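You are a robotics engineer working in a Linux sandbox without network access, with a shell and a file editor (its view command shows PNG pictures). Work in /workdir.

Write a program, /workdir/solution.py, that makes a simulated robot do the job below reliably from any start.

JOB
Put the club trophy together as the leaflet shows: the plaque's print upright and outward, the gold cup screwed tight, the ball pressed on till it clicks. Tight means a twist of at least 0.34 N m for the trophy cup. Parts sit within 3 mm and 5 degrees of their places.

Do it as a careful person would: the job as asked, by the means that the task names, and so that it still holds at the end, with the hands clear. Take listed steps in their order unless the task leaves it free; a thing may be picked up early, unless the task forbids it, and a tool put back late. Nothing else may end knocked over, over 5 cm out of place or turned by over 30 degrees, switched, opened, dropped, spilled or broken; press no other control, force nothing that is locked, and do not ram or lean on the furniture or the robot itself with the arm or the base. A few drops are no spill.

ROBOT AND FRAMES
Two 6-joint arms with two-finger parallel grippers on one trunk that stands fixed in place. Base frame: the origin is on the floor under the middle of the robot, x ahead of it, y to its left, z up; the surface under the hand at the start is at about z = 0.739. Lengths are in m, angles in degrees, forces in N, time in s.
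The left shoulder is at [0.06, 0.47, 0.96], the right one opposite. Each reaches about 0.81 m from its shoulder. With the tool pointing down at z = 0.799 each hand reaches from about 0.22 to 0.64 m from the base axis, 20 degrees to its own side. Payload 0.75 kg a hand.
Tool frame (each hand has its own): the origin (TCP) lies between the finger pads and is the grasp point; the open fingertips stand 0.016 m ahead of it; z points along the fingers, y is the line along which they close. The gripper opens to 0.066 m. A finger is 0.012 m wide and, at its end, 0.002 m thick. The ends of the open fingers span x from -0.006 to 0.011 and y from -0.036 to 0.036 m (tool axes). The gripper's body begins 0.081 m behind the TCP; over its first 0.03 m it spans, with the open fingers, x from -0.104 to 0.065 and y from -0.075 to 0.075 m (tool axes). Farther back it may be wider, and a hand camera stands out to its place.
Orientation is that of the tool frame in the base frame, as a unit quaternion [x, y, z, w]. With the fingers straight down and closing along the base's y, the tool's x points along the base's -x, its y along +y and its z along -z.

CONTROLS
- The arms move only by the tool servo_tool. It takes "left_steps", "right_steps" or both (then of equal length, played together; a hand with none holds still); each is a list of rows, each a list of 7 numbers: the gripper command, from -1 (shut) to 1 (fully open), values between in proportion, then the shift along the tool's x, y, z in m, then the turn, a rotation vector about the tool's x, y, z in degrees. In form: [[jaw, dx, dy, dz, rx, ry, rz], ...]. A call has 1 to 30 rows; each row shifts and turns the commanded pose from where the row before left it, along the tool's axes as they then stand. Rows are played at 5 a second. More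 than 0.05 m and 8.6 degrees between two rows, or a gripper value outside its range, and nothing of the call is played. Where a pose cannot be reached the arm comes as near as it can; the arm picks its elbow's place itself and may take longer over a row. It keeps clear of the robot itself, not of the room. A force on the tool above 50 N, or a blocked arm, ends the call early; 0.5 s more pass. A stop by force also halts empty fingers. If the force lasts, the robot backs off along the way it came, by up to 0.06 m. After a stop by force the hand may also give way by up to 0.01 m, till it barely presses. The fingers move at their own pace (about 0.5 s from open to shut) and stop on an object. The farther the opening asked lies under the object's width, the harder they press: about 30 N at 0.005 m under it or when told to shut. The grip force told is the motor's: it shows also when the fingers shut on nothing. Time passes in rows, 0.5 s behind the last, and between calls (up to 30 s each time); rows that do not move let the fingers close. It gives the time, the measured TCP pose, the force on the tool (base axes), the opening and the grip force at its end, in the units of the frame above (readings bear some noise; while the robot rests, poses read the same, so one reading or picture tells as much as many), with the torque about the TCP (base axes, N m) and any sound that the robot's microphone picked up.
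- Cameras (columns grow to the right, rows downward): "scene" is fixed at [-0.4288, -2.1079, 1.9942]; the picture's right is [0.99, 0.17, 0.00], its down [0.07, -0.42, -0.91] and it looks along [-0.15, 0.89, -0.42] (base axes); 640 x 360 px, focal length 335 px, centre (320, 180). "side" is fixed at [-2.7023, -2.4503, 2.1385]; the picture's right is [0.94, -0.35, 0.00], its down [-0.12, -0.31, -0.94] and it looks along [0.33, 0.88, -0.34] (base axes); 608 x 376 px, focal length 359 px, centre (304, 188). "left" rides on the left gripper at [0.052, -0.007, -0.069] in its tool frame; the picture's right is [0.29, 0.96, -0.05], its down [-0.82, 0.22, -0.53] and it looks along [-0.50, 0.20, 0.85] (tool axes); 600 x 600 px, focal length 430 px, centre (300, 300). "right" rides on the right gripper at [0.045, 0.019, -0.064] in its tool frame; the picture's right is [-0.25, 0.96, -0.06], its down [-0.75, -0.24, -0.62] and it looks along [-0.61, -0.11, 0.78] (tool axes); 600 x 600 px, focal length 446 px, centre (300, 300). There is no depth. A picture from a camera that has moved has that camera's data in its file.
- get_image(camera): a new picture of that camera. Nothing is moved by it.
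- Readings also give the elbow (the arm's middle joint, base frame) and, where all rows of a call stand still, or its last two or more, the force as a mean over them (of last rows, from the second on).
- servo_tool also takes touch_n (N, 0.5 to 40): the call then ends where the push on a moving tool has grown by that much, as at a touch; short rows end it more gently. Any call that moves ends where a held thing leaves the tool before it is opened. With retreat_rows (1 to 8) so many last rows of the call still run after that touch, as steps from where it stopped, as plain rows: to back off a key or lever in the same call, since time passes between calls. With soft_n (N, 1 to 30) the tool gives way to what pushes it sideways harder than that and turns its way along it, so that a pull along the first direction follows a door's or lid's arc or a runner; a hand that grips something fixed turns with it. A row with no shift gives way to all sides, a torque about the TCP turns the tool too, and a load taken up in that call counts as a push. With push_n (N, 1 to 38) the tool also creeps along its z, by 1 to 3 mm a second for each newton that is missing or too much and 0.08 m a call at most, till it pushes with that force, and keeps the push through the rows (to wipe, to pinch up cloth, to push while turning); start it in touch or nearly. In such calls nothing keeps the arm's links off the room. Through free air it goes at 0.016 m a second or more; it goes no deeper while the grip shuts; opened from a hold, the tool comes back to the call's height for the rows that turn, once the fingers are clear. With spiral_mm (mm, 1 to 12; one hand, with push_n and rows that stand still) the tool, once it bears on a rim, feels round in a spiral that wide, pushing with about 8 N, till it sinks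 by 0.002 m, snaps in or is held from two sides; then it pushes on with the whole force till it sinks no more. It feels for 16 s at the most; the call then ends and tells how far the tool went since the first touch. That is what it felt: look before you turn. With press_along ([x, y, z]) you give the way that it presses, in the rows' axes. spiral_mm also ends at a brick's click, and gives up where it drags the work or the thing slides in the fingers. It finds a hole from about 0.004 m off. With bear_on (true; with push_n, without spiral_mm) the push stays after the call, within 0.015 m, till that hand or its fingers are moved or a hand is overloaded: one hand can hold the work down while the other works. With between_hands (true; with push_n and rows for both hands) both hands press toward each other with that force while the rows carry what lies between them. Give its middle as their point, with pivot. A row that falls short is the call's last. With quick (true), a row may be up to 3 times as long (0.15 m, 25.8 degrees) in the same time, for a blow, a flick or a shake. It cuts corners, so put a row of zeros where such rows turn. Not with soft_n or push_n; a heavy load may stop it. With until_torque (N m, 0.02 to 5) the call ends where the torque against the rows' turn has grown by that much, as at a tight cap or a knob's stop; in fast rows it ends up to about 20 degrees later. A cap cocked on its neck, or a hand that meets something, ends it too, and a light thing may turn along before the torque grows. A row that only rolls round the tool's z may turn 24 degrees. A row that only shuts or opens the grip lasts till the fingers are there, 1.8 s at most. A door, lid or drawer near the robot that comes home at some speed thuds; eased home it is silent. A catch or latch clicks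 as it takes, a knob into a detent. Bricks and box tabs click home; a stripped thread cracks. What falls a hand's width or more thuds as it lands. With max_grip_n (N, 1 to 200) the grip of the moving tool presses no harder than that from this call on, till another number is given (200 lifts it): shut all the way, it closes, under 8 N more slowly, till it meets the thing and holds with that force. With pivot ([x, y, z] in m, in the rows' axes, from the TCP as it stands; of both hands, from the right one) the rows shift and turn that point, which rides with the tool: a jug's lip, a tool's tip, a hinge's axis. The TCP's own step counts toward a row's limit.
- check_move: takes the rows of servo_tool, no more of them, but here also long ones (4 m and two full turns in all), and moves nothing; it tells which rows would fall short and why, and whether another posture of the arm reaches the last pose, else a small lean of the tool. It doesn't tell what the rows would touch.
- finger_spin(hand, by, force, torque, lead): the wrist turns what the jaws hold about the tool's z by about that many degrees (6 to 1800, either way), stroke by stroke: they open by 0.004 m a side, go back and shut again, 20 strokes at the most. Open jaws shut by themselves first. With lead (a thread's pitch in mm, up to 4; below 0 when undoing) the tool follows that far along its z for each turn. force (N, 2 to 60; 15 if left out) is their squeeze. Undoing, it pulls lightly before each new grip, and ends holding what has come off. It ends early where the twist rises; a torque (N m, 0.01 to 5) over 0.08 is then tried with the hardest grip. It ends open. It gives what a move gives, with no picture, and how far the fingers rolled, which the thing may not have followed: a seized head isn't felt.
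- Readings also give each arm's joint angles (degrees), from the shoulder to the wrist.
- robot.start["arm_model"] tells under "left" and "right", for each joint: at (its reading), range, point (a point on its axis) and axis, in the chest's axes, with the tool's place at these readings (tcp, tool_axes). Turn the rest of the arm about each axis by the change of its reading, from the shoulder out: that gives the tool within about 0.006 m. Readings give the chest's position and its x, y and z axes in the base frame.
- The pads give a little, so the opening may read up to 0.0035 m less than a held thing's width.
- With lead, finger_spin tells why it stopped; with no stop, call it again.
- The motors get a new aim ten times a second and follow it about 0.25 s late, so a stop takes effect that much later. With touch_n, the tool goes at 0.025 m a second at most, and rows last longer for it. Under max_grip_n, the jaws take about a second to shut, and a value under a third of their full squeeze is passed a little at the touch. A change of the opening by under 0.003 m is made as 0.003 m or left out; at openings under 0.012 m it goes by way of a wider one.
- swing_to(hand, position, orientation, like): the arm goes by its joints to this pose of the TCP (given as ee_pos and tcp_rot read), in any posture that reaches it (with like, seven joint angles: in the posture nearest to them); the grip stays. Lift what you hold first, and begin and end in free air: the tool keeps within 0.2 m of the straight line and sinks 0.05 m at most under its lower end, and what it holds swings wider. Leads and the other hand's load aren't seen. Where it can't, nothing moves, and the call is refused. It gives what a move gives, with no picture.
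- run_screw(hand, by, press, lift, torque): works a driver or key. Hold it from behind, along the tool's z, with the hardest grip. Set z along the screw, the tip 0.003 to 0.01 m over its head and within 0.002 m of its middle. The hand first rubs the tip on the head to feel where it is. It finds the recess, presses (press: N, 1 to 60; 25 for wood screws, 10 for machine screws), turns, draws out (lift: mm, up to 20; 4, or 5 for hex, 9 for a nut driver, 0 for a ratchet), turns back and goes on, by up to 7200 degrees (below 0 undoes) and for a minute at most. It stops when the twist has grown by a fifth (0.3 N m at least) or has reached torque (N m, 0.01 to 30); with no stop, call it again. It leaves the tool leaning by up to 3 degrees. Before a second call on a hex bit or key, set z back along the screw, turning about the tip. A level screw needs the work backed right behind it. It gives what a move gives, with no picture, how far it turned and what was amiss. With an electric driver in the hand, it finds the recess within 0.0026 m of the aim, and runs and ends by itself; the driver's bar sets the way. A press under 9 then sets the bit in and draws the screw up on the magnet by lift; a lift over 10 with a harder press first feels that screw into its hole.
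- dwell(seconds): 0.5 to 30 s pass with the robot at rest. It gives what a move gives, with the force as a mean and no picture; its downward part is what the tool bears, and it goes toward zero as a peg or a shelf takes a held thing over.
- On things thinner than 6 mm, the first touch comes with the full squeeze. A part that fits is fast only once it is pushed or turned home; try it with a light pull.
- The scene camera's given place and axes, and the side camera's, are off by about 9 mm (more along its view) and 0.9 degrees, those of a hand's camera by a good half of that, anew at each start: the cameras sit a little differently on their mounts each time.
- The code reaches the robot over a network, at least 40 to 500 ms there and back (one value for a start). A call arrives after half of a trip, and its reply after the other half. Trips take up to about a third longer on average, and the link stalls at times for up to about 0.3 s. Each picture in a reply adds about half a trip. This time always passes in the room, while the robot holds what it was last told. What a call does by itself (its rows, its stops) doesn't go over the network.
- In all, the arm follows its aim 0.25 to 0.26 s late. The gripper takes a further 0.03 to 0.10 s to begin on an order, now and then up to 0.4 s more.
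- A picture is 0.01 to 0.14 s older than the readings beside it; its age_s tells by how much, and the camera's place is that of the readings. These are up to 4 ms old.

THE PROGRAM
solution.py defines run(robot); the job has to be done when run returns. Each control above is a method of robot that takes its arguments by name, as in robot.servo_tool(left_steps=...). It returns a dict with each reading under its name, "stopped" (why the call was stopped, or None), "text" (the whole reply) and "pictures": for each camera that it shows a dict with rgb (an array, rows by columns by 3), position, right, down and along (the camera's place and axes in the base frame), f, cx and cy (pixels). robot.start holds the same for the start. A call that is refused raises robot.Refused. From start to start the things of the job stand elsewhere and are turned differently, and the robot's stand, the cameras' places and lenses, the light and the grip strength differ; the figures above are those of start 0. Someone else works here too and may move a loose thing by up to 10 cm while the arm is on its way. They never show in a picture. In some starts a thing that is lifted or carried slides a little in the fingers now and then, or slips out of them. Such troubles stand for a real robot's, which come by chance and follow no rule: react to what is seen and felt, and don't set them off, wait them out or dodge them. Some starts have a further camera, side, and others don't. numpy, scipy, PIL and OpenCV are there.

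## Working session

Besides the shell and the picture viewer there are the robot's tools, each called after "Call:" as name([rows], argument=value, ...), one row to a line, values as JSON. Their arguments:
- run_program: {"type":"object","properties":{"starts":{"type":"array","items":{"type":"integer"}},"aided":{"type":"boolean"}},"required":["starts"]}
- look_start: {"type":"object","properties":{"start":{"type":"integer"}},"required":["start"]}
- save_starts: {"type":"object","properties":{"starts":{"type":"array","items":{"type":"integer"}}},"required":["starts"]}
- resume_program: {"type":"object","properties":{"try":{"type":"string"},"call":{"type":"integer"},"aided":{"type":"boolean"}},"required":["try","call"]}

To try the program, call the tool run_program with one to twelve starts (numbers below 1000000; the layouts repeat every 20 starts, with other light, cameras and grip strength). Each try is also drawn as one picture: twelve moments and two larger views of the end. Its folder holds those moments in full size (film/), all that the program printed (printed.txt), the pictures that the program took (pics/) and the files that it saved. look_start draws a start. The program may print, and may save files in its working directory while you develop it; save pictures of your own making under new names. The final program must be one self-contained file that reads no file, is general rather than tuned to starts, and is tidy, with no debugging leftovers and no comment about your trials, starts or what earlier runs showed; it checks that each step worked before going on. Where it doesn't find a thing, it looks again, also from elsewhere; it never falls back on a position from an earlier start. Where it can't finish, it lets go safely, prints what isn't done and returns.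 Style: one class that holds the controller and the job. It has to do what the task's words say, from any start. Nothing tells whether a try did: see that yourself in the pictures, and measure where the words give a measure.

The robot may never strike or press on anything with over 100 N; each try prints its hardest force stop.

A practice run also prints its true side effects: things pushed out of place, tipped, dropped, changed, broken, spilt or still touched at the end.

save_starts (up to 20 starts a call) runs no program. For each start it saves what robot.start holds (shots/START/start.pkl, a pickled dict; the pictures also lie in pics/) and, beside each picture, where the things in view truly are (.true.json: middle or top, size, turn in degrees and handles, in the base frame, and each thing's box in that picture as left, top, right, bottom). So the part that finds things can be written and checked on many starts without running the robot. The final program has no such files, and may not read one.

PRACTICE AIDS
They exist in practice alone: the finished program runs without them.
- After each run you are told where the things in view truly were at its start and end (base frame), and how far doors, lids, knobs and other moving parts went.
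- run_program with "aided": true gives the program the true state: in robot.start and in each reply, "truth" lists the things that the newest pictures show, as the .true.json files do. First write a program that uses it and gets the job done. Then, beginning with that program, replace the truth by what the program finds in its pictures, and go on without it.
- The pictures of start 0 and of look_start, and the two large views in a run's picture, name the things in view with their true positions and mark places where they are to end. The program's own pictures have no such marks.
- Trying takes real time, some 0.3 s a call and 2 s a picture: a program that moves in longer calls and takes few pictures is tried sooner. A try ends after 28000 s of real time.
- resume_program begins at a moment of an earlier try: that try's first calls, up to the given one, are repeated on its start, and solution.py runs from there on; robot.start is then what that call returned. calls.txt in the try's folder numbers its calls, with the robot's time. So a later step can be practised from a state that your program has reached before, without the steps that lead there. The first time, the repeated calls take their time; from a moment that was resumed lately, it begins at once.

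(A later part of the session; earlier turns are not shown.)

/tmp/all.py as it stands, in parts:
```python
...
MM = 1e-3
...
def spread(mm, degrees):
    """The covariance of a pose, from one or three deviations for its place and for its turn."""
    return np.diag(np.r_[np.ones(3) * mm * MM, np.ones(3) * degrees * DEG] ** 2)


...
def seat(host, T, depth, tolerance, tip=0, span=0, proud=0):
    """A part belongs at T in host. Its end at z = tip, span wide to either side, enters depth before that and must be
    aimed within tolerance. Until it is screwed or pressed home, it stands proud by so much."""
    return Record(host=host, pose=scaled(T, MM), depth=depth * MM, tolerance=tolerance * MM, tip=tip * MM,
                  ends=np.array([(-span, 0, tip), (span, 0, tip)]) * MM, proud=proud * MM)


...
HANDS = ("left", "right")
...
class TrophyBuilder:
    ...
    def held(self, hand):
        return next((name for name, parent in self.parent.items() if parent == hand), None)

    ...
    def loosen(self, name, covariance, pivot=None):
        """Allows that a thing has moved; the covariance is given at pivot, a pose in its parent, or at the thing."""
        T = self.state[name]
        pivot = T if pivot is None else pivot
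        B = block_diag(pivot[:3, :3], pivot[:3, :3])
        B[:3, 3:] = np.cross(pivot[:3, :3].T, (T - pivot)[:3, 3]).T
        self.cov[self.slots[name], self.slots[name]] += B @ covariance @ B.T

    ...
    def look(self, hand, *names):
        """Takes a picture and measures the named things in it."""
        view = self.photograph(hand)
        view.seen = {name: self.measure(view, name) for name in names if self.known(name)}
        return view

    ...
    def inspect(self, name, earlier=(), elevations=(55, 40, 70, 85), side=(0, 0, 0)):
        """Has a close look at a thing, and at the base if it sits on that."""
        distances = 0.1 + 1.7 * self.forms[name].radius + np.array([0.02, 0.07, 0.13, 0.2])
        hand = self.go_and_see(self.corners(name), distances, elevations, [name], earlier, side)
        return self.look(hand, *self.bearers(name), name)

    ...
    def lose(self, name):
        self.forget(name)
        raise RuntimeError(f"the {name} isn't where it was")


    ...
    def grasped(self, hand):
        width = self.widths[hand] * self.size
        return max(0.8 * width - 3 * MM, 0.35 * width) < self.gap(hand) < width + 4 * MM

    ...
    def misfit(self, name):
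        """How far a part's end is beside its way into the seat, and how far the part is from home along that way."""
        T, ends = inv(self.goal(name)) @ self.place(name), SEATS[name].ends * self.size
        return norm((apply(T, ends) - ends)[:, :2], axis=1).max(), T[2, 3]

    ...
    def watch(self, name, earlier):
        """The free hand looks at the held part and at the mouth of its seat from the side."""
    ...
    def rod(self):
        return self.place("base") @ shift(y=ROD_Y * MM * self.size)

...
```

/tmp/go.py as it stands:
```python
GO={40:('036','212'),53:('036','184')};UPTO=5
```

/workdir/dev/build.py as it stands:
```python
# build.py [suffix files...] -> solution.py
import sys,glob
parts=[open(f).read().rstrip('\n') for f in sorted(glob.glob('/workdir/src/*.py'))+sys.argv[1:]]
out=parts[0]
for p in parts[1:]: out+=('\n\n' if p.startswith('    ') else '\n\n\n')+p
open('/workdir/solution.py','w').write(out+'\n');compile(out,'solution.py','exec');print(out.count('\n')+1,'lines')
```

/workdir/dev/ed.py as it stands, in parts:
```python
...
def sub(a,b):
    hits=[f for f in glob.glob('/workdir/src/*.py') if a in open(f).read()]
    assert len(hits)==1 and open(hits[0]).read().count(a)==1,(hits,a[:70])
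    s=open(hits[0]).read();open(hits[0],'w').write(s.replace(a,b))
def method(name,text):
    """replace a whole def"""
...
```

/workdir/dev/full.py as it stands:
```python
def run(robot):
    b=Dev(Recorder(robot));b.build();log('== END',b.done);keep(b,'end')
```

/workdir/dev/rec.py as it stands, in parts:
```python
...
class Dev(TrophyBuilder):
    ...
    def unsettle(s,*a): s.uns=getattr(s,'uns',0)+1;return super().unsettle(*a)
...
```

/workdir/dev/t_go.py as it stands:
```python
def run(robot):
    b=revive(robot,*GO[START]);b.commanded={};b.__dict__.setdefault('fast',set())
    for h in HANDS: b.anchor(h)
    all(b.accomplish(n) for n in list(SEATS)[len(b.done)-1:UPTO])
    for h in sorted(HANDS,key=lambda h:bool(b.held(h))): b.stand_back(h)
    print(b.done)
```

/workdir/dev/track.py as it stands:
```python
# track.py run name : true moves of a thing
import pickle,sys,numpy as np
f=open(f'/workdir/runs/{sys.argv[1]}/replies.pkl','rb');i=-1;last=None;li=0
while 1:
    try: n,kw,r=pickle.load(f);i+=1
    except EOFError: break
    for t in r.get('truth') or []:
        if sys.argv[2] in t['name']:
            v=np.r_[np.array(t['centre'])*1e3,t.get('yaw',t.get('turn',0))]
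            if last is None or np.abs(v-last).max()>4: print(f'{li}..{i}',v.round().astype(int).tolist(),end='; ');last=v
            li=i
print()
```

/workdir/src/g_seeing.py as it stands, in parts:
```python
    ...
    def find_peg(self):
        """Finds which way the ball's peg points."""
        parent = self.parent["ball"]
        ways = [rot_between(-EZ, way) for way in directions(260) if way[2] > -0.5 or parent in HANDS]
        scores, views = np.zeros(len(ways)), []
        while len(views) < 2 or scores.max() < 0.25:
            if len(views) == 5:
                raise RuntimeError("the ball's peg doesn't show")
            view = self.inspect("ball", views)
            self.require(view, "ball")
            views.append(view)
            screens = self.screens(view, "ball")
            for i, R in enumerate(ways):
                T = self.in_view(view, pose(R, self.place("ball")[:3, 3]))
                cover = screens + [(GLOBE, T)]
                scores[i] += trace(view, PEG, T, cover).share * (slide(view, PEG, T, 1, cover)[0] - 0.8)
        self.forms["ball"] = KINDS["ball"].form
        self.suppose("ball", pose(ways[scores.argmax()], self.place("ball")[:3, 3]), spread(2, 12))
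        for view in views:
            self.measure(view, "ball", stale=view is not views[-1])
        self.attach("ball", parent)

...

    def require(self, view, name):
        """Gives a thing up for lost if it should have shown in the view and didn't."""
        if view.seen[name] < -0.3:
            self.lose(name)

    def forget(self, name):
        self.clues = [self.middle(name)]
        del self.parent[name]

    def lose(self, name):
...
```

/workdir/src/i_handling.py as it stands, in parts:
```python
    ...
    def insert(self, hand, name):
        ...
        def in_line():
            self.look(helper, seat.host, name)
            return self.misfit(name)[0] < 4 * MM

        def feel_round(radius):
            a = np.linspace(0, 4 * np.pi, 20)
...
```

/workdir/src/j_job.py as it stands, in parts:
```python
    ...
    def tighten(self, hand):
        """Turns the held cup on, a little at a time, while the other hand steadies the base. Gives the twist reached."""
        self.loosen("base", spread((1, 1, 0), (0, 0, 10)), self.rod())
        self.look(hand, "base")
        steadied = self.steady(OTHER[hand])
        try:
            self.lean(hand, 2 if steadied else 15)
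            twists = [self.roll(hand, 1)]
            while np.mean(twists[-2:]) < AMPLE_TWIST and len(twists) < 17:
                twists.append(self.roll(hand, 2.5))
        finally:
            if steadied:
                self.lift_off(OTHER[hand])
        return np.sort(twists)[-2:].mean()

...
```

```bash
cd /workdir && cat dev/ed.py && python - <<'EOF'
exec(open('dev/ed.py').read())
sub('''            view = self.inspect("ball", views)
''','''            view = self.inspect("ball", views, (12, 0, 25, 40) if parent in HANDS else (55, 40, 70, 85))
''')
sub('''            self.look(helper, seat.host, name)
            return self.misfit''','''            self.look(helper, seat.host, name)
            if self.misfit(name)[0] > 4 * MM:
                views.append(self.watch(name, views))
            return self.misfit''')
EOF
python dev/tight.py 036 039; grep -n "XX\|screw\|tighten\|steady" runs/039_start61/log.txt | head -20
```

```text
import glob
def sub(a,b):
    hits=[f for f in glob.glob('/workdir/src/*.py') if a in open(f).read()]
    assert len(hits)==1 and open(hits[0]).read().count(a)==1,(hits,a[:70])
    s=open(hits[0]).read();open(hits[0],'w').write(s.replace(a,b))
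def method(name,text):
    """replace a whole def"""
    import re
    for f in glob.glob('/workdir/src/*.py'):
        s=open(f).read();m=re.search(r'^( *)def %s\('%name,s,re.M)
        if m:
            e=re.compile(r'\n\n+(?= {0,%d}\S)'%len(m.group(1))).search(s,m.end())
            end=e.start() if e else len(s.rstrip('\n'))
            open(f,'w').write(s[:m.start()]+text.strip('\n')+s[end:] if text else s[:m.start()]+(s[e.end():] if e else ''));return
    raise KeyError(name)
036_start41 377 n 6 Fz 24 25 lever 66 moved 0.1 yaw 0.0 tw 0.46 top 0.82
036_start42 423 n 5 Fz 22 21 lever 58 moved 0.0 yaw 0.0 tw 0.42 top 0.79
036_start43 342 n 7 Fz 22 24 lever 64 moved 0.1 yaw -1.0 tw 0.43 top 0.76
036_start44 385 n 8 Fz 23 27 lever 58 moved 0.1 yaw 0.0 tw 0.37 top 0.85
036_start53 343 n 16 Fz 23 22 lever 54 moved 4.6 yaw -17.0 tw 0.32 top 0.67
036_start53 400 n 16 Fz 2 1 lever 84 moved 2.3 yaw -39.0 tw 0.07 top 0.30
036_start53 463 n 16 Fz 22 27 lever 65 moved 0.2 yaw -36.0 tw 0.46 top 0.55
036_start53 523 n 11 Fz 24 19 lever 59 moved 1.3 yaw -12.0 tw 0.61 top 0.76
036_start54 394 n 6 Fz 24 26 lever 57 moved 0.1 yaw 0.0 tw 0.42 top 0.79
036_start55 351 n 5 Fz 29 28 lever 71 moved 0.9 yaw -1.0 tw 0.48 top 0.80
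036_start56 373 n 7 Fz 23 23 lever 87 moved 0.7 yaw 0.0 tw 0.38 top 0.80
036_start57 357 n 6 Fz 27 26 lever 69 moved 0.1 yaw 0.0 tw 0.45 top 0.81
036_start58 376 n 11 Fz 25 24 lever 65 moved 2.5 yaw -8.0 tw 0.25 top 0.77
036_start59 327 n 6 Fz 26 28 lever 53 moved 0.1 yaw 0.0 tw 0.40 top 0.79
039_start45 483 n 8 Fz 31 30 lever 70 moved 0.2 yaw -1.0 tw 0.30 top 0.77
039_start47 329 n 8 Fz 31 33 lever 58 moved 0.1 yaw 0.0 tw 0.26 top 0.84
039_start48 338 n 8 Fz 30 32 lever 70 moved 1.4 yaw -2.0 tw 0.37 top 0.76
039_start49 342 n 4 Fz 33 34 lever 63 moved 0.1 yaw 0.0 tw 0.48 top 0.78
039_start50 347 n 7 Fz 31 33 lever 63 moved 0.0 yaw 0.0 tw 0.33 top 0.77
039_start51 384 n 9 Fz 33 34 lever 60 moved 0.1 yaw 0.0 tw 0.30 top 0.76
039_start52 356 n 9 Fz 28 28 lever 71 moved 0.1 yaw -1.0 tw 0.32 top 0.80
039_start60 428 n 7 Fz 29 31 lever 59 moved 0.1 yaw 0.0 tw 0.34 top 0.83
039_start61 357 n 7 Fz 28 30 lever 71 moved 0.0 yaw 0.0 tw 0.30 top 0.76
039_start66 359 n 8 Fz 30 31 lever 59 moved 0.1 yaw 0.0 tw 0.24 top 0.76
039_start73 367 n 13 Fz 33 33 lever 64 moved 0.1 yaw -1.0 tw 0.33 top 0.73
039_start74 397 n 7 Fz 31 32 lever 53 moved 0.1 yaw 0.0 tw 0.42 top 0.80
159:204 == screw t 514 cpu 85
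193:371 XX screw RuntimeError("the base isn't where it was") < require lose
```

```bash
cd /workdir && sed -n '159,215p' runs/039_start61/log.txt | cut -c1-170; python dev/track.py 039_start61 base | tail -12
```

```text
204 == screw t 514 cpu 85
207 look right  bas(0.3 s0.73 d0.9) cup(0.8 s0.82 d0.7) 
208  glide [0.2 -0.8 -0.1 | 0.2 0.0 0.1] F [0.8, 1.2, 3.3] gap 66.1 
209 look right  cup(0.8 s0.84 d0.6) 
210  settle 1 [1.0 -0.5 -2.7 | -0.2 0.0 -0.1] -> [-0.9 -0.1 0.3 | -0.2 0.1 -0.1]
211  glide [0.4 0.7 -0.5 | -0.1 0.0 0.1] F [0.5, -0.7, 1.9] gap 66.1 
214 look right  cup(0.8 s0.81 d1.0) 
241 look right  cup(0.8 s0.80 d0.7) 
242  settle 1 [1.4 -0.6 -0.7 | 0.0 0.0 0.0] -> [-0.3 0.4 0.7 | -0.2 -0.3 -0.0]
269 look right  cup(0.8 s0.81 d1.7) 
270  settle 1 [-0.2 1.4 1.1 | 0.0 0.0 0.0] -> [-0.9 -0.5 0.2 | -0.0 -0.1 -0.0]
297 look right  cup(0.8 s0.80 d3.0) 
324 look right  cup(0.8 s0.80 d1.7) 
340  twist 0.16 q6 37.1 [-0.4, -0.1, 0.1] z 912.2
342  twist 0.18 q6 52.1 [-0.4, -0.1, 0.5] z 911.6
345  twist 0.20 q6 80.8 [-2.0, -2.3, -0.9] z 911.5
346  twist 0.21 q6 81.7 [-1.6, 0.8, -0.2] z 911.5
347  twist 0.19 q6 82.5 [-0.8, 1.6, -0.3] z 911.5
348 look right  bas(-0.2 s0.17 d0.0) 
351  glide [2.5 0.4 1.9 | -0.3 -0.3 0.2] F [-3.5, 5.9, 3.7] gap 12.2 
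352  glide [2.4 0.3 2.5 | -0.1 -0.3 0.2] F [-2.5, 5.0, 3.6] gap 12.2 
353  glide [2.5 -0.2 3.8 | -0.5 -0.2 0.3] F [-0.8, 5.1, 7.3] gap 12.1 
356  twist 0.19 q6 83.1 [0.3, 0.2, -0.1] z 911.8
357  twist 0.30 q6 85.3 [1.0, 0.8, 0.0] z 911.8
358  twist 0.33 q6 87.3 [-0.3, -0.1, -0.8] z 911.8
359  twist 0.43 q6 89.5 [0.6, 0.1, -1.1] z 911.8
360  twist 0.53 q6 92.0 [0.8, -1.3, -1.2] z 911.7
361  twist 0.63 q6 94.0 [0.2, -0.3, 0.0] z 911.7
362  twist 0.70 q6 96.1 [0.7, 1.5, -0.7] z 911.7
363  twist 0.82 q6 98.0 [0.6, 1.0, 0.1] z 911.7
364  glide [0.2 0.9 -0.4 | 0.3 0.1 -0.0] F [3.1, -4.1, -3.0] gap 12.2 
365  glide [-0.4 0.6 -1.8 | 0.3 -0.2 -0.1] F [4.3, -5.7, -2.8] gap 12.2 
368  glide [-0.1 -0.1 -0.1 | -0.1 -0.1 -0.0] F [-0.6, 0.6, -3.5] gap 66.1 
371 look left  bas(-0.6 s0.23 d0.0) 
371 XX screw RuntimeError("the base isn't where it was") < require lose
377 == identify base t 827 cpu 89
377 == found? base room [292. -87. 797.] [-0. -0.  1.]
377 == seated cup t 827 cpu 97
379 look left  bas(0.5 s0.52 d0.7) cup(0.8 s0.68 d2.0) 
379 == seated? cup True [0.2 -0.1 0.2 | 0.3 -0.0 0.0]
379 == find_peg t 838 cpu 98
381 look right  bal(1.0 s0.92 d0.4) 
384 look right  bal(1.0 s0.82 d0.8) 
384 == pick ball right cost 1.3 tilt 104 [ 0. -0. -0.] at [ 402. -500.  753.] up -0.57 t 856 cpu 103
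387 look right  bal(1.0 s0.80 d0.6!) 
388  glide [1.3 0.2 -0.7 | -0.0 -0.0 0.2] F [5.2, -1.5, -3.5] gap 49.0 
389 look right  bal(1.0 s0.73 d0.5) 
393  settle 4 [-3.0 -4.0 -1.6 | -6.2 5.4 -2.7] -> [0.4 -1.4 -0.5 | -1.2 0.4 0.3]
394  glide [0.0 0.9 0.1 | 0.2 -0.0 0.0] F [2.1, 0.0, 2.9] gap 49.0 
395  settle 1 [-1.0 0.0 -2.0 | 0.0 -0.2 -0.1] -> [0.0 -1.1 -0.6 | 0.0 -0.1 0.0]
397  glide [0.6 -0.9 0.1 | -0.2 -0.2 0.1] F [0.1, -0.3, -3.6] gap 35.3 [-333.7 -254.9 -144.3 | 48.0 -20.4 0.0]
398 look right  bal(0.9 s0.80 d0.6) ball [-333.0 -255.7 -143.8 | 46.5 -21.7 0.0]
398 == put_down right ball t 886 cpu 103
401 look right  bal(0.9 s0.86 d0.1) ball [-143.3 -136.4 -139.1 | 6.4 53.5 -0.0]
402  glide [1.1 -0.2 -0.3 | -0.1 0.0 -0.1] F [-2.4, -1.4, 2.4] gap 35.3 [-143.3 -137.2 -176.1 | 6.4 53.4 -0.0]
403  glide [-0.7 0.5 -0.9 | -0.1 0.2 0.1] F [0.1, 0.7, 1.8] gap 35.3 [-143.4 -135.4 -180.7 | 6.3 53.5 -0.0]
404  glide [0.2 0.3 -0.4 | 0.1 -0.1 0.0] F [-0.4, 0.6, 2.4] gap 35.3 [-143.1 -136.3 -182.2 | 6.3 53.4 -0.0]
0..0 [357, -201, 797, -112]; 38..39 [305, -88, 797, -112]; 285..286 [300, -87, 797, -114]; 341..342 [295, -84, 797, -125]; 343..344 [294, -86, 797, -139]; 344..345 [292, -87, 797, -153]; 
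```

```bash
cd /workdir && cat src/f_belief.py; sed -n '/^def locate/,/^def merit/p' src/d_vision.py | head -70
```

```text
class TrophyBuilder:
    """The controller and the job."""

    def __init__(self, robot):
        self.robot = robot
        self.reply = robot.start
        self.joints = {hand: read_joints(hand, self.reply) for hand in HANDS}
        self.aims, self.commanded = {}, {}
        self.jaws = dict.fromkeys(HANDS, FULL_GAP)
        self.lag_trim = {hand: np.zeros((2, 6)) for hand in HANDS}
        self.forms = {name: k.form for name, k in KINDS.items()}
        self.random = np.random.default_rng(1)
        self.calibrated = set()
        self.clues = []
        self.bench = None
        self.site, self.drags = None, 0
        self.daring = 0.0
        self.widths = dict.fromkeys(HANDS, 0.0)
        self.offered = None
        self.fast = set()
        self.done = []

        blocks = {"size": (np.zeros(1), np.diag([0.05 ** 2])), "table": (np.array([0.739]), np.diag([0.008 ** 2]))}
        for hand in HANDS:
            mount = inv(forward(hand, self.joints[hand])) @ camera_pose(self.reply["pictures"][hand])
            blocks[hand, "zeros"] = np.zeros(6), np.diag(np.radians([1, 1.5, 2, 3, 3, 3]) ** 2)
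            blocks[hand, "play"] = np.zeros(6), PLAY
            blocks[hand, "mount"] = mount, spread(4.5, 0.45)
        blocks.update({name: (pose(), spread(0, 0)) for name in KINDS})
        ends = np.cumsum([len(c) for _, c in blocks.values()])
        self.slots = {key: slice(end - len(c), end) for (key, (_, c)), end in zip(blocks.items(), ends)}
        self.state = {key: value for key, (value, _) in blocks.items()}
        self.cov = block_diag(*[c for _, c in blocks.values()])
        self.parent = {}
        for hand in HANDS:
            self.assume(lambda: (self.tool(hand) - forward(hand, self.joints[hand]))[:3, 3], [7 * MM] * 3)

    # ------------------------------------------------------------ belief
    # One Kalman filter holds the kit's size, the table's height, the errors of both arms and cameras,
    # and the pose of each thing in its parent: the room, a hand or another thing.

    @property
    def size(self):
        return np.exp(self.state["size"][0])

    @property
    def table(self):
        return self.state["table"][0]

    def gap(self, hand):
        return self.reply[hand + "_finger_gap"]

    def known(self, name):
        return name in ("room", *HANDS) or (name in self.parent and self.known(self.parent[name]))

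    def things(self):
        return [name for name in KINDS if self.known(name)]

    def free_hands(self):
        return [hand for hand in HANDS if not self.held(hand)]

    def held(self, hand):
        return next((name for name, parent in self.parent.items() if parent == hand), None)

    def tool(self, hand, q=None):
        q = self.joints[hand] if q is None else q
        return forward(hand, q + self.state[hand, "zeros"]) @ nudged(pose(), self.state[hand, "play"])

    def solve(self, hand, T):
        """The readings at which the tool truly is at T."""
        return inverse(hand, T @ inv(nudged(pose(), self.state[hand, "play"]))) - self.state[hand, "zeros"]

    def place(self, name):
        if name == "room":
            return pose()
        return self.tool(name) if name in HANDS else self.place(self.parent[name]) @ self.state[name]

    def middle(self, name):
        return apply(self.place(name), self.forms[name].middle * self.size)

    def sensitivity(self, function):
        """The value of a function of the belief, and its derivative by the state."""
        here = function()
        H = np.zeros((len(offset(here, here)), len(self.cov)))

        def slope(key, step):
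            kept, self.state[key] = self.state[key], nudged(self.state[key], 1e-4 * step)
            there, self.state[key] = function(), kept
            return offset(there, here) / 1e-4

        for key, slot in self.slots.items():
            n = slot.stop - slot.start
            if slope(key, np.sqrt(np.arange(n) + 2)).any():
                H[:, slot] = np.transpose([slope(key, step) for step in np.eye(n)])
        return here, H

    def fuse(self, H, information, gradient):
        cross = self.cov @ H.T
        gain = cross @ inv(np.eye(len(H)) + information @ H @ cross)
        self.cov = self.cov - gain @ information @ cross.T
        self.cov = (self.cov + self.cov.T) / 2
        step = gain @ gradient
        self.state = {key: nudged(self.state[key], step[slot]) for key, slot in self.slots.items()}

    def assume(self, function, deviations):
        """Takes in that a function of the belief is zero, within the deviations."""
        miss, H = self.sensitivity(function)
        information = np.diag(np.power(deviations, -2.0))
        self.fuse(H, information, -information @ miss)

    def loosen(self, name, covariance, pivot=None):
        """Allows that a thing has moved; the covariance is given at pivot, a pose in its parent, or at the thing."""
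        T = self.state[name]
        pivot = T if pivot is None else pivot
        B = block_diag(pivot[:3, :3], pivot[:3, :3])
        B[:3, 3:] = np.cross(pivot[:3, :3].T, (T - pivot)[:3, 3]).T
        self.cov[self.slots[name], self.slots[name]] += B @ covariance @ B.T

    def suppose(self, name, T, covariance, parent="room"):
        self.state[name], self.parent[name] = T, parent
        self.cov[self.slots[name]] = self.cov[:, self.slots[name]] = 0
        self.loosen(name, covariance, pose(p=T[:3, 3]))

    def attach(self, name, parent):
        self.state[name], H = self.sensitivity(lambda: inv(self.place(parent)) @ self.place(name))
        self.parent[name] = parent
        change = np.eye(len(self.cov))
        change[self.slots[name]] = H
        self.cov = change @ self.cov @ change.T

    def assume_resting(self, name, rest, loosely=False):
        """Takes in that a thing lies on the table as in rest, whatever its place and heading."""
        def miss():
            height = self.middle(name)[2] - self.table - apply(rest, self.forms[name].middle)[2] * self.size
            return np.r_[height, self.place(name)[:2, :3] @ rest[2, :3]]

        standing = rest[2, 2] > 0.99
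        lean = dict(ball=90, plaque=2).get(name, 0.15) * DEG if standing else 0.5 * MM / self.forms[name].radius
        sink = (2 if name == "plaque" and standing else 0.4) * MM
        self.assume(miss, [12 * MM, 12 * DEG, 12 * DEG] if loosely else [sink, lean, lean])

    def belief(self):
        return copy.deepcopy((self.state, self.cov, self.parent))

    def believe(self, belief):
        self.state, self.cov, self.parent = copy.deepcopy(belief)

    def note(self, reply):
        """Takes in a reply. The play of an arm is forgotten as it moves."""
        self.reply = reply
        if (self.offered == "ball" or self.parent.get("ball") == "cup") and any(s in str(reply.get("heard")) for s in CLICKS):
            self.fast.add("ball")
        for hand in HANDS:
            q, slot = read_joints(hand, reply), self.slots[hand, "play"]
            kept = np.exp(-np.sqrt(norm(q - self.joints[hand]) / 1.5))
            self.joints[hand] = q
            self.state[hand, "play"] = kept * self.state[hand, "play"]
            self.cov[slot] *= kept
            self.cov[:, slot] *= kept
            self.cov[slot, slot] += (1 - kept ** 2) * PLAY
def locate(view, form, prior, covariance, screens=(), tries=24):
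    """The best fit of a shape that is expected at prior, as far from it as the covariance allows."""
    covariance = covariance + np.diag([1e-9] * 3 + [1e-7] * 3)
    middle = apply(prior, form.middle)
    if middle[2] < 0.03:
        return None
    g = np.c_[np.eye(2), -middle[:2] / middle[2]] * view.f / middle[2]
    J = np.c_[g, np.cross(middle - prior[:3, 3], g)]
    scatter = J @ covariance @ J.T + 4 * np.eye(2)
    reach = min(3.2 * np.sqrt(scatter.diagonal().max()), 130)
    gain = covariance @ J.T @ inv(scatter)
    steps = np.random.default_rng(0).standard_normal((tries, 6)) @ np.linalg.cholesky(covariance).T
    steps[0] = 0
    steps -= steps @ J.T @ gain.T
    starts = sorted((slide(view, form, nudged(prior, s), reach, screens, scatter) for s in steps), key=lambda s: -s[0])
    precision = inv(covariance)
    fits = [refine(view, form, T, prior, precision, screens) for T in [prior] + [T for _, T in starts[:1 + tries // 6]]]
    fits = [f for f in fits if f]
    if not fits:
        return None
    return refine(view, form, max(fits, key=merit).pose, prior, precision, screens, (1.2, 0.8, 0.8))


def conviction(fit, support, tracked):
    """By how much a fit is better than a true one has to be. Missing colours must be made up for by the outline,
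    less so for a thing that is tracked."""
    lack = max(0.35 - np.mean(list(fit.colours.values()) or [1]), 0)
    return fit.support - support - lack * (0.45 if tracked else 1.6)


def testimony(fit, expected, noise):
    """Information and gradient of a fit at the expected pose, weakened by noise. Blur makes outlines read
    a part of a pixel too small, so a thing is a little nearer than it looks."""
    sight = np.r_[fit.middle, 0, 0, 0]
    weaken = inv(np.eye(6) + fit.information @ (noise + np.outer(sight, sight) * (0.004 + 0.25 * fit.pixel) ** 2))
    information = weaken @ fit.information
    return information, weaken @ fit.gradient - information @ (offset(expected, fit.pose) + 0.3 * fit.pixel * sight)


def lettering(view, T, screens):
    """Whether the plaque's face towards the camera is the printed one, and how much more ink its lower half has
    than its upper half: the long lines stand below the short title. Gives None where the view doesn't tell."""
    eye = unit(inv(T)[:3, 3] - BLANK.middle)
    x, z = np.meshgrid(np.arange(-34, 34, 0.4), np.arange(6, 44, 0.4))
    points = np.dstack([x, np.full_like(x, 2 * np.sign(eye[1])), z]).reshape(-1, 3) * MM
    seen = unhidden(view, BLANK, T, points, np.zeros(len(points)), screens).reshape(x.shape)
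    seen = cv2.erode(seen.astype(np.uint8), np.ones((7, 7))) > 0
    if abs(eye[1]) < 0.3 or seen.mean() < 0.3:
        return None, 0.0
    u, v = project(view, apply(T, points)).astype(np.float32).T.reshape(2, *x.shape)
    red, _, blue = cv2.split(cv2.remap(view.rgb, u, v, cv2.INTER_LINEAR).astype(np.float32) + 10)
    ink = 1 - red / cv2.morphologyEx(red, cv2.MORPH_CLOSE, np.ones((19, 7)))
    ends = seen & (np.abs(np.abs(x) - 25) < 5)
    lower, upper = ink[ends & (z < 24)], ink[ends & (z > 26)]
    balance = lower.mean() - upper.mean() if min(len(lower), len(upper)) > 120 else 0.0
    return bool(abs(balance) > 0.05 or np.median((blue / red)[seen]) < 0.65), balance
```

```bash
cd /workdir && python - <<'EOF'
exec(open('dev/ed.py').read())
method('free_hands','''
    def free_hands(self):
        return [hand for hand in HANDS if not self.held(hand) and (self.jaws[hand] > 0 or not self.grasped(hand))]
''')
sub('''        self.loosen("base", spread((1, 1, 0), (0, 0, 10)), self.rod())
        self.look(hand, "base")
''','''        self.loosen("base", spread((2, 2, 0), (0, 0, 20)), self.rod())
        if self.inspect("base").seen["base"] < -0.2:
            return 0.0
''')
method('require','''
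    def require(self, view, name):
        """Gives a thing up for lost if it should have shown in the view and didn't, unless the fingers still feel it."""
        if view.seen[name] < -0.3:
            if self.parent[name] in HANDS and self.grasped(self.parent[name]):
                self.unsettle(name, 2)
                raise RuntimeError(f"the {name} has moved in the fingers")
            self.lose(name)
''')
EOF
echo "GO={52:('039','413'),61:('039','204')};UPTO=5" > /tmp/go.py; python dev/build.py dev/rec.py /tmp/go.py dev/t_go.py; ls runs/039_start61/state_2*
```

```text
2232 lines
runs/039_start61/state_2.pkl
runs/039_start61/state_202.pkl
```

Call:
resume_program(try="039_start52", call=413, aided=true)

```text
start 52: the program ran to its end; ended at 912 s after 67 calls; force stops 0; side effects: none; picture: runs/040_start52/film.png
truly, at the start (base frame, m): trophy base middle [0.409, -0.019, 0.81], turned 157.0 degrees; model cue middle [0.502, -0.259, 0.838], turned -92.0 degrees; model cue middle [0.5, -0.314, 0.838], turned -92.0 degrees; trophy column middle [0.52, 0.164, 0.779], turned -118.0 degrees; marble disc middle [0.377, 0.239, 0.755], turned -141.0 degrees; plaque middle [0.371, -0.279, 0.779], turned -92.0 degrees; trophy cup middle [0.439, 0.142, 0.779], turned -141.0 degrees; ball finial middle [0.316, -0.284, 0.768], turned 108.0 degrees; trophy leaflet middle [0.707, 0.143, 0.884], turned -92.0 degrees
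truly, at the end (base frame, m): trophy base middle [0.359, -0.097, 0.81], turned 150.0 degrees; model cue middle [0.502, -0.259, 0.838], turned -92.0 degrees; model cue middle [0.5, -0.314, 0.838], turned -92.0 degrees; trophy column middle [0.363, -0.089, 0.819], turned -74.0 degrees; marble disc middle [0.364, -0.089, 0.854], turned -121.0 degrees; plaque middle [0.387, -0.047, 0.779], turned 150.0 degrees; trophy cup middle [0.364, -0.089, 0.89], turned -61.0 degrees; ball finial middle [0.364, -0.09, 0.932], turned -60.0 degrees
['base', 'plaque', 'column', 'disc', 'cup', 'ball']
```

Call:
resume_program(try="039_start61", call=204, aided=true)

```text
start 61: the program crashed; ended at 514 s after 0 calls; force stops 0; side effects: none; picture: runs/041_start61/film.png
truly, at the start (base frame, m): trophy base middle [0.357, -0.201, 0.797], turned -112.0 degrees; model cue middle [0.433, -0.325, 0.827], turned -94.0 degrees; model cue middle [0.428, -0.383, 0.827], turned -94.0 degrees; trophy column middle [0.386, 0.24, 0.763], turned 86.0 degrees; marble disc middle [0.363, 0.141, 0.738], turned -35.0 degrees; trophy cup middle [0.403, 0.001, 0.763], turned -138.0 degrees; ball finial middle [0.405, -0.498, 0.752], turned -44.0 degrees; wiring chart middle [0.617, -0.362, 0.859], turned 86.0 degrees; trophy leaflet middle [0.667, 0.069, 0.859], turned -94.0 degrees
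truly, at the end (base frame, m): trophy base middle [0.305, -0.086, 0.797], turned -112.0 degrees; trophy column middle [0.295, -0.082, 0.806], turned 35.0 degrees; marble disc middle [0.296, -0.082, 0.844], turned 36.0 degrees; plaque middle [0.248, -0.063, 0.763], turned -112.0 degrees; trophy cup middle [0.296, -0.082, 0.887], turned -28.0 degrees; wiring chart middle [0.617, -0.362, 0.859], turned 86.0 degrees; trophy leaflet middle [0.667, 0.069, 0.859], turned -94.0 degrees
Traceback (most recent call last):
  File "solution.py", line 2228, in run
    b=revive(robot,*GO[START]);b.commanded={};b.__dict__.setdefault('fast',set())
  File "solution.py", line 2218, in revive
    b=Dev.__new__(Dev);b.__dict__.update(pickle.load(open('/workdir/runs/%s_start%d/state_%s.pkl'%(run,START,tag),'rb')));b.robot=Recorder(robot);_same(b);return b
                                                     ~~~~^^^^^^^^^^^^^^^^^^^^^^^^^^^^^^^^^^^^^^^^^^^^^^^^^^^^^^^^^^^^^^
FileNotFoundError: [Errno 2] No such file or directory: '/workdir/runs/039_start61/state_204.pkl'
```

```bash
cd /workdir && echo "GO={61:('039','202')};UPTO=4" > /tmp/go.py; python dev/build.py dev/rec.py /tmp/go.py dev/t_go.py
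```

```text
2232 lines
```

Call:
resume_program(try="039_start61", call=202, aided=true)

```text
start 61: the program ran to its end; ended at 832 s after 174 calls; force stops 0; side effects: none; picture: runs/042_start61/film.png
truly, at the start (base frame, m): trophy base middle [0.357, -0.201, 0.797], turned -112.0 degrees; model cue middle [0.433, -0.325, 0.827], turned -94.0 degrees; model cue middle [0.428, -0.383, 0.827], turned -94.0 degrees; trophy column middle [0.386, 0.24, 0.763], turned 86.0 degrees; marble disc middle [0.363, 0.141, 0.738], turned -35.0 degrees; trophy cup middle [0.403, 0.001, 0.763], turned -138.0 degrees; ball finial middle [0.405, -0.498, 0.752], turned -44.0 degrees; wiring chart middle [0.617, -0.362, 0.859], turned 86.0 degrees; trophy leaflet middle [0.667, 0.069, 0.859], turned -94.0 degrees
truly, at the end (base frame, m): trophy base middle [0.303, -0.085, 0.797], turned -116.0 degrees; model cue middle [0.433, -0.325, 0.827], turned -94.0 degrees; model cue middle [0.428, -0.383, 0.827], turned -94.0 degrees; trophy column middle [0.293, -0.081, 0.806], turned 31.0 degrees; marble disc middle [0.293, -0.081, 0.844], turned 31.0 degrees; plaque middle [0.247, -0.058, 0.763], turned -116.0 degrees; trophy cup middle [0.293, -0.08, 0.883], turned 75.0 degrees; ball finial middle [0.405, -0.498, 0.752], turned -44.0 degrees
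['base', 'plaque', 'column', 'disc', 'cup']
```

```bash
cd /workdir && tail -32 runs/042_start61/log.txt | cut -c1-130; python dev/tight.py 042; grep -n "def free_hands" -A2 src/f_belief.py; grep -n "def tighten" -A6 src/j_job.py; ls runs | tail -3
```

```text
12  settle 1 [-0.5 -0.0 -2.1 | 0.1 0.0 -0.0] -> [-0.3 0.0 0.2 | 0.0 0.0 -0.0]
15 look right  cup(0.8 s0.81 d0.8) 
42 look right  cup(0.8 s0.81 d1.4) 
69 look right  cup(0.8 s0.82 d1.1) 
96 look right  cup(0.8 s0.79 d1.1) 
123 look right  cup(0.8 s0.81 d1.2) 
139  twist 0.18 q6 37.3 [0.8, 0.1, -0.4] z 912.1
140  twist 0.16 q6 38.0 [0.0, 0.1, -0.1] z 912.1
141  twist 0.18 q6 39.1 [1.1, 0.7, -0.2] z 912.1
143 look left  bas(0.6 s0.63 d1.4) 
146  glide [-0.1 0.0 0.7 | -0.1 -0.5 -0.1] F [-4.0, 4.3, 2.4] gap 11.5 
147  glide [-0.1 -1.3 1.2 | 0.0 0.1 0.2] F [-5.7, 5.4, 0.9] gap 11.5 
148  glide [0.5 0.5 -0.5 | -0.0 0.1 -0.1] F [0.6, -2.4, 1.3] gap 11.5 
149  glide [0.3 0.7 0.4 | 0.0 0.0 -0.1] F [1.3, 1.8, 3.3] gap 11.5 
150  glide [0.4 0.5 2.4 | -0.1 0.1 -0.1] F [-2.7, 7.5, 7.2] gap 11.2 
153  twist 0.20 q6 39.5 [0.7, 1.1, -0.7] z 911.8
154  twist 0.17 q6 41.6 [1.2, 0.4, -0.5] z 911.7
155  twist 0.27 q6 44.1 [1.2, 0.6, 0.5] z 911.7
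156  twist 0.33 q6 46.3 [0.9, 0.1, -1.1] z 911.7
157  twist 0.37 q6 48.7 [0.1, -0.5, 0.1] z 911.7
158  twist 0.48 q6 50.6 [-0.8, 0.6, 0.3] z 911.7
159  twist 0.60 q6 52.8 [0.1, -0.3, 0.3] z 911.7
160  twist 0.69 q6 55.1 [0.8, -0.9, -0.5] z 911.7
161  twist 0.76 q6 57.1 [0.2, -1.0, -0.2] z 911.7
162  twist 0.83 q6 59.1 [-1.2, 0.5, -1.0] z 911.7
163  glide [-0.8 2.2 -2.3 | 0.5 0.1 -0.1] F [2.4, -2.3, -4.1] gap 11.5 
164  glide [1.5 -0.1 1.1 | 0.2 -0.5 0.1] F [0.7, -1.1, -2.3] gap 11.5 
167  glide [0.2 -0.2 -0.5 | -0.1 -0.1 0.0] F [1.0, -0.3, -3.3] gap 66.1 
170 look left  bas(0.7 s0.66 d0.8) 
170 == seated cup t 815 cpu 4
172 look right  cup(0.8 s0.74 d1.6) 
172 == seated? cup True [0.3 0.2 0.7 | -0.1 0.2 0.0]
042_start61 154 n 9 Fz 35 35 lever 73 moved 0.2 yaw 0.0 tw 0.17 top 0.79
59:    def free_hands(self):
60-        return [hand for hand in HANDS if not self.held(hand) and (self.jaws[hand] > 0 or not self.grasped(hand))]
61-
116:    def tighten(self, hand):
117-        """Turns the held cup on, a little at a time, while the other hand steadies the base. Gives the twist reached."""
118-        self.loosen("base", spread((2, 2, 0), (0, 0, 20)), self.rod())
119-        if self.inspect("base").seen["base"] < -0.2:
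120-            return 0.0
121-        steadied = self.steady(OTHER[hand])
122-        try:
040_start52
041_start61
042_start61
```

```bash
cd /workdir && cp -r src /tmp/src_043 && python dev/build.py dev/rec.py dev/full.py
```

```text
2225 lines
```

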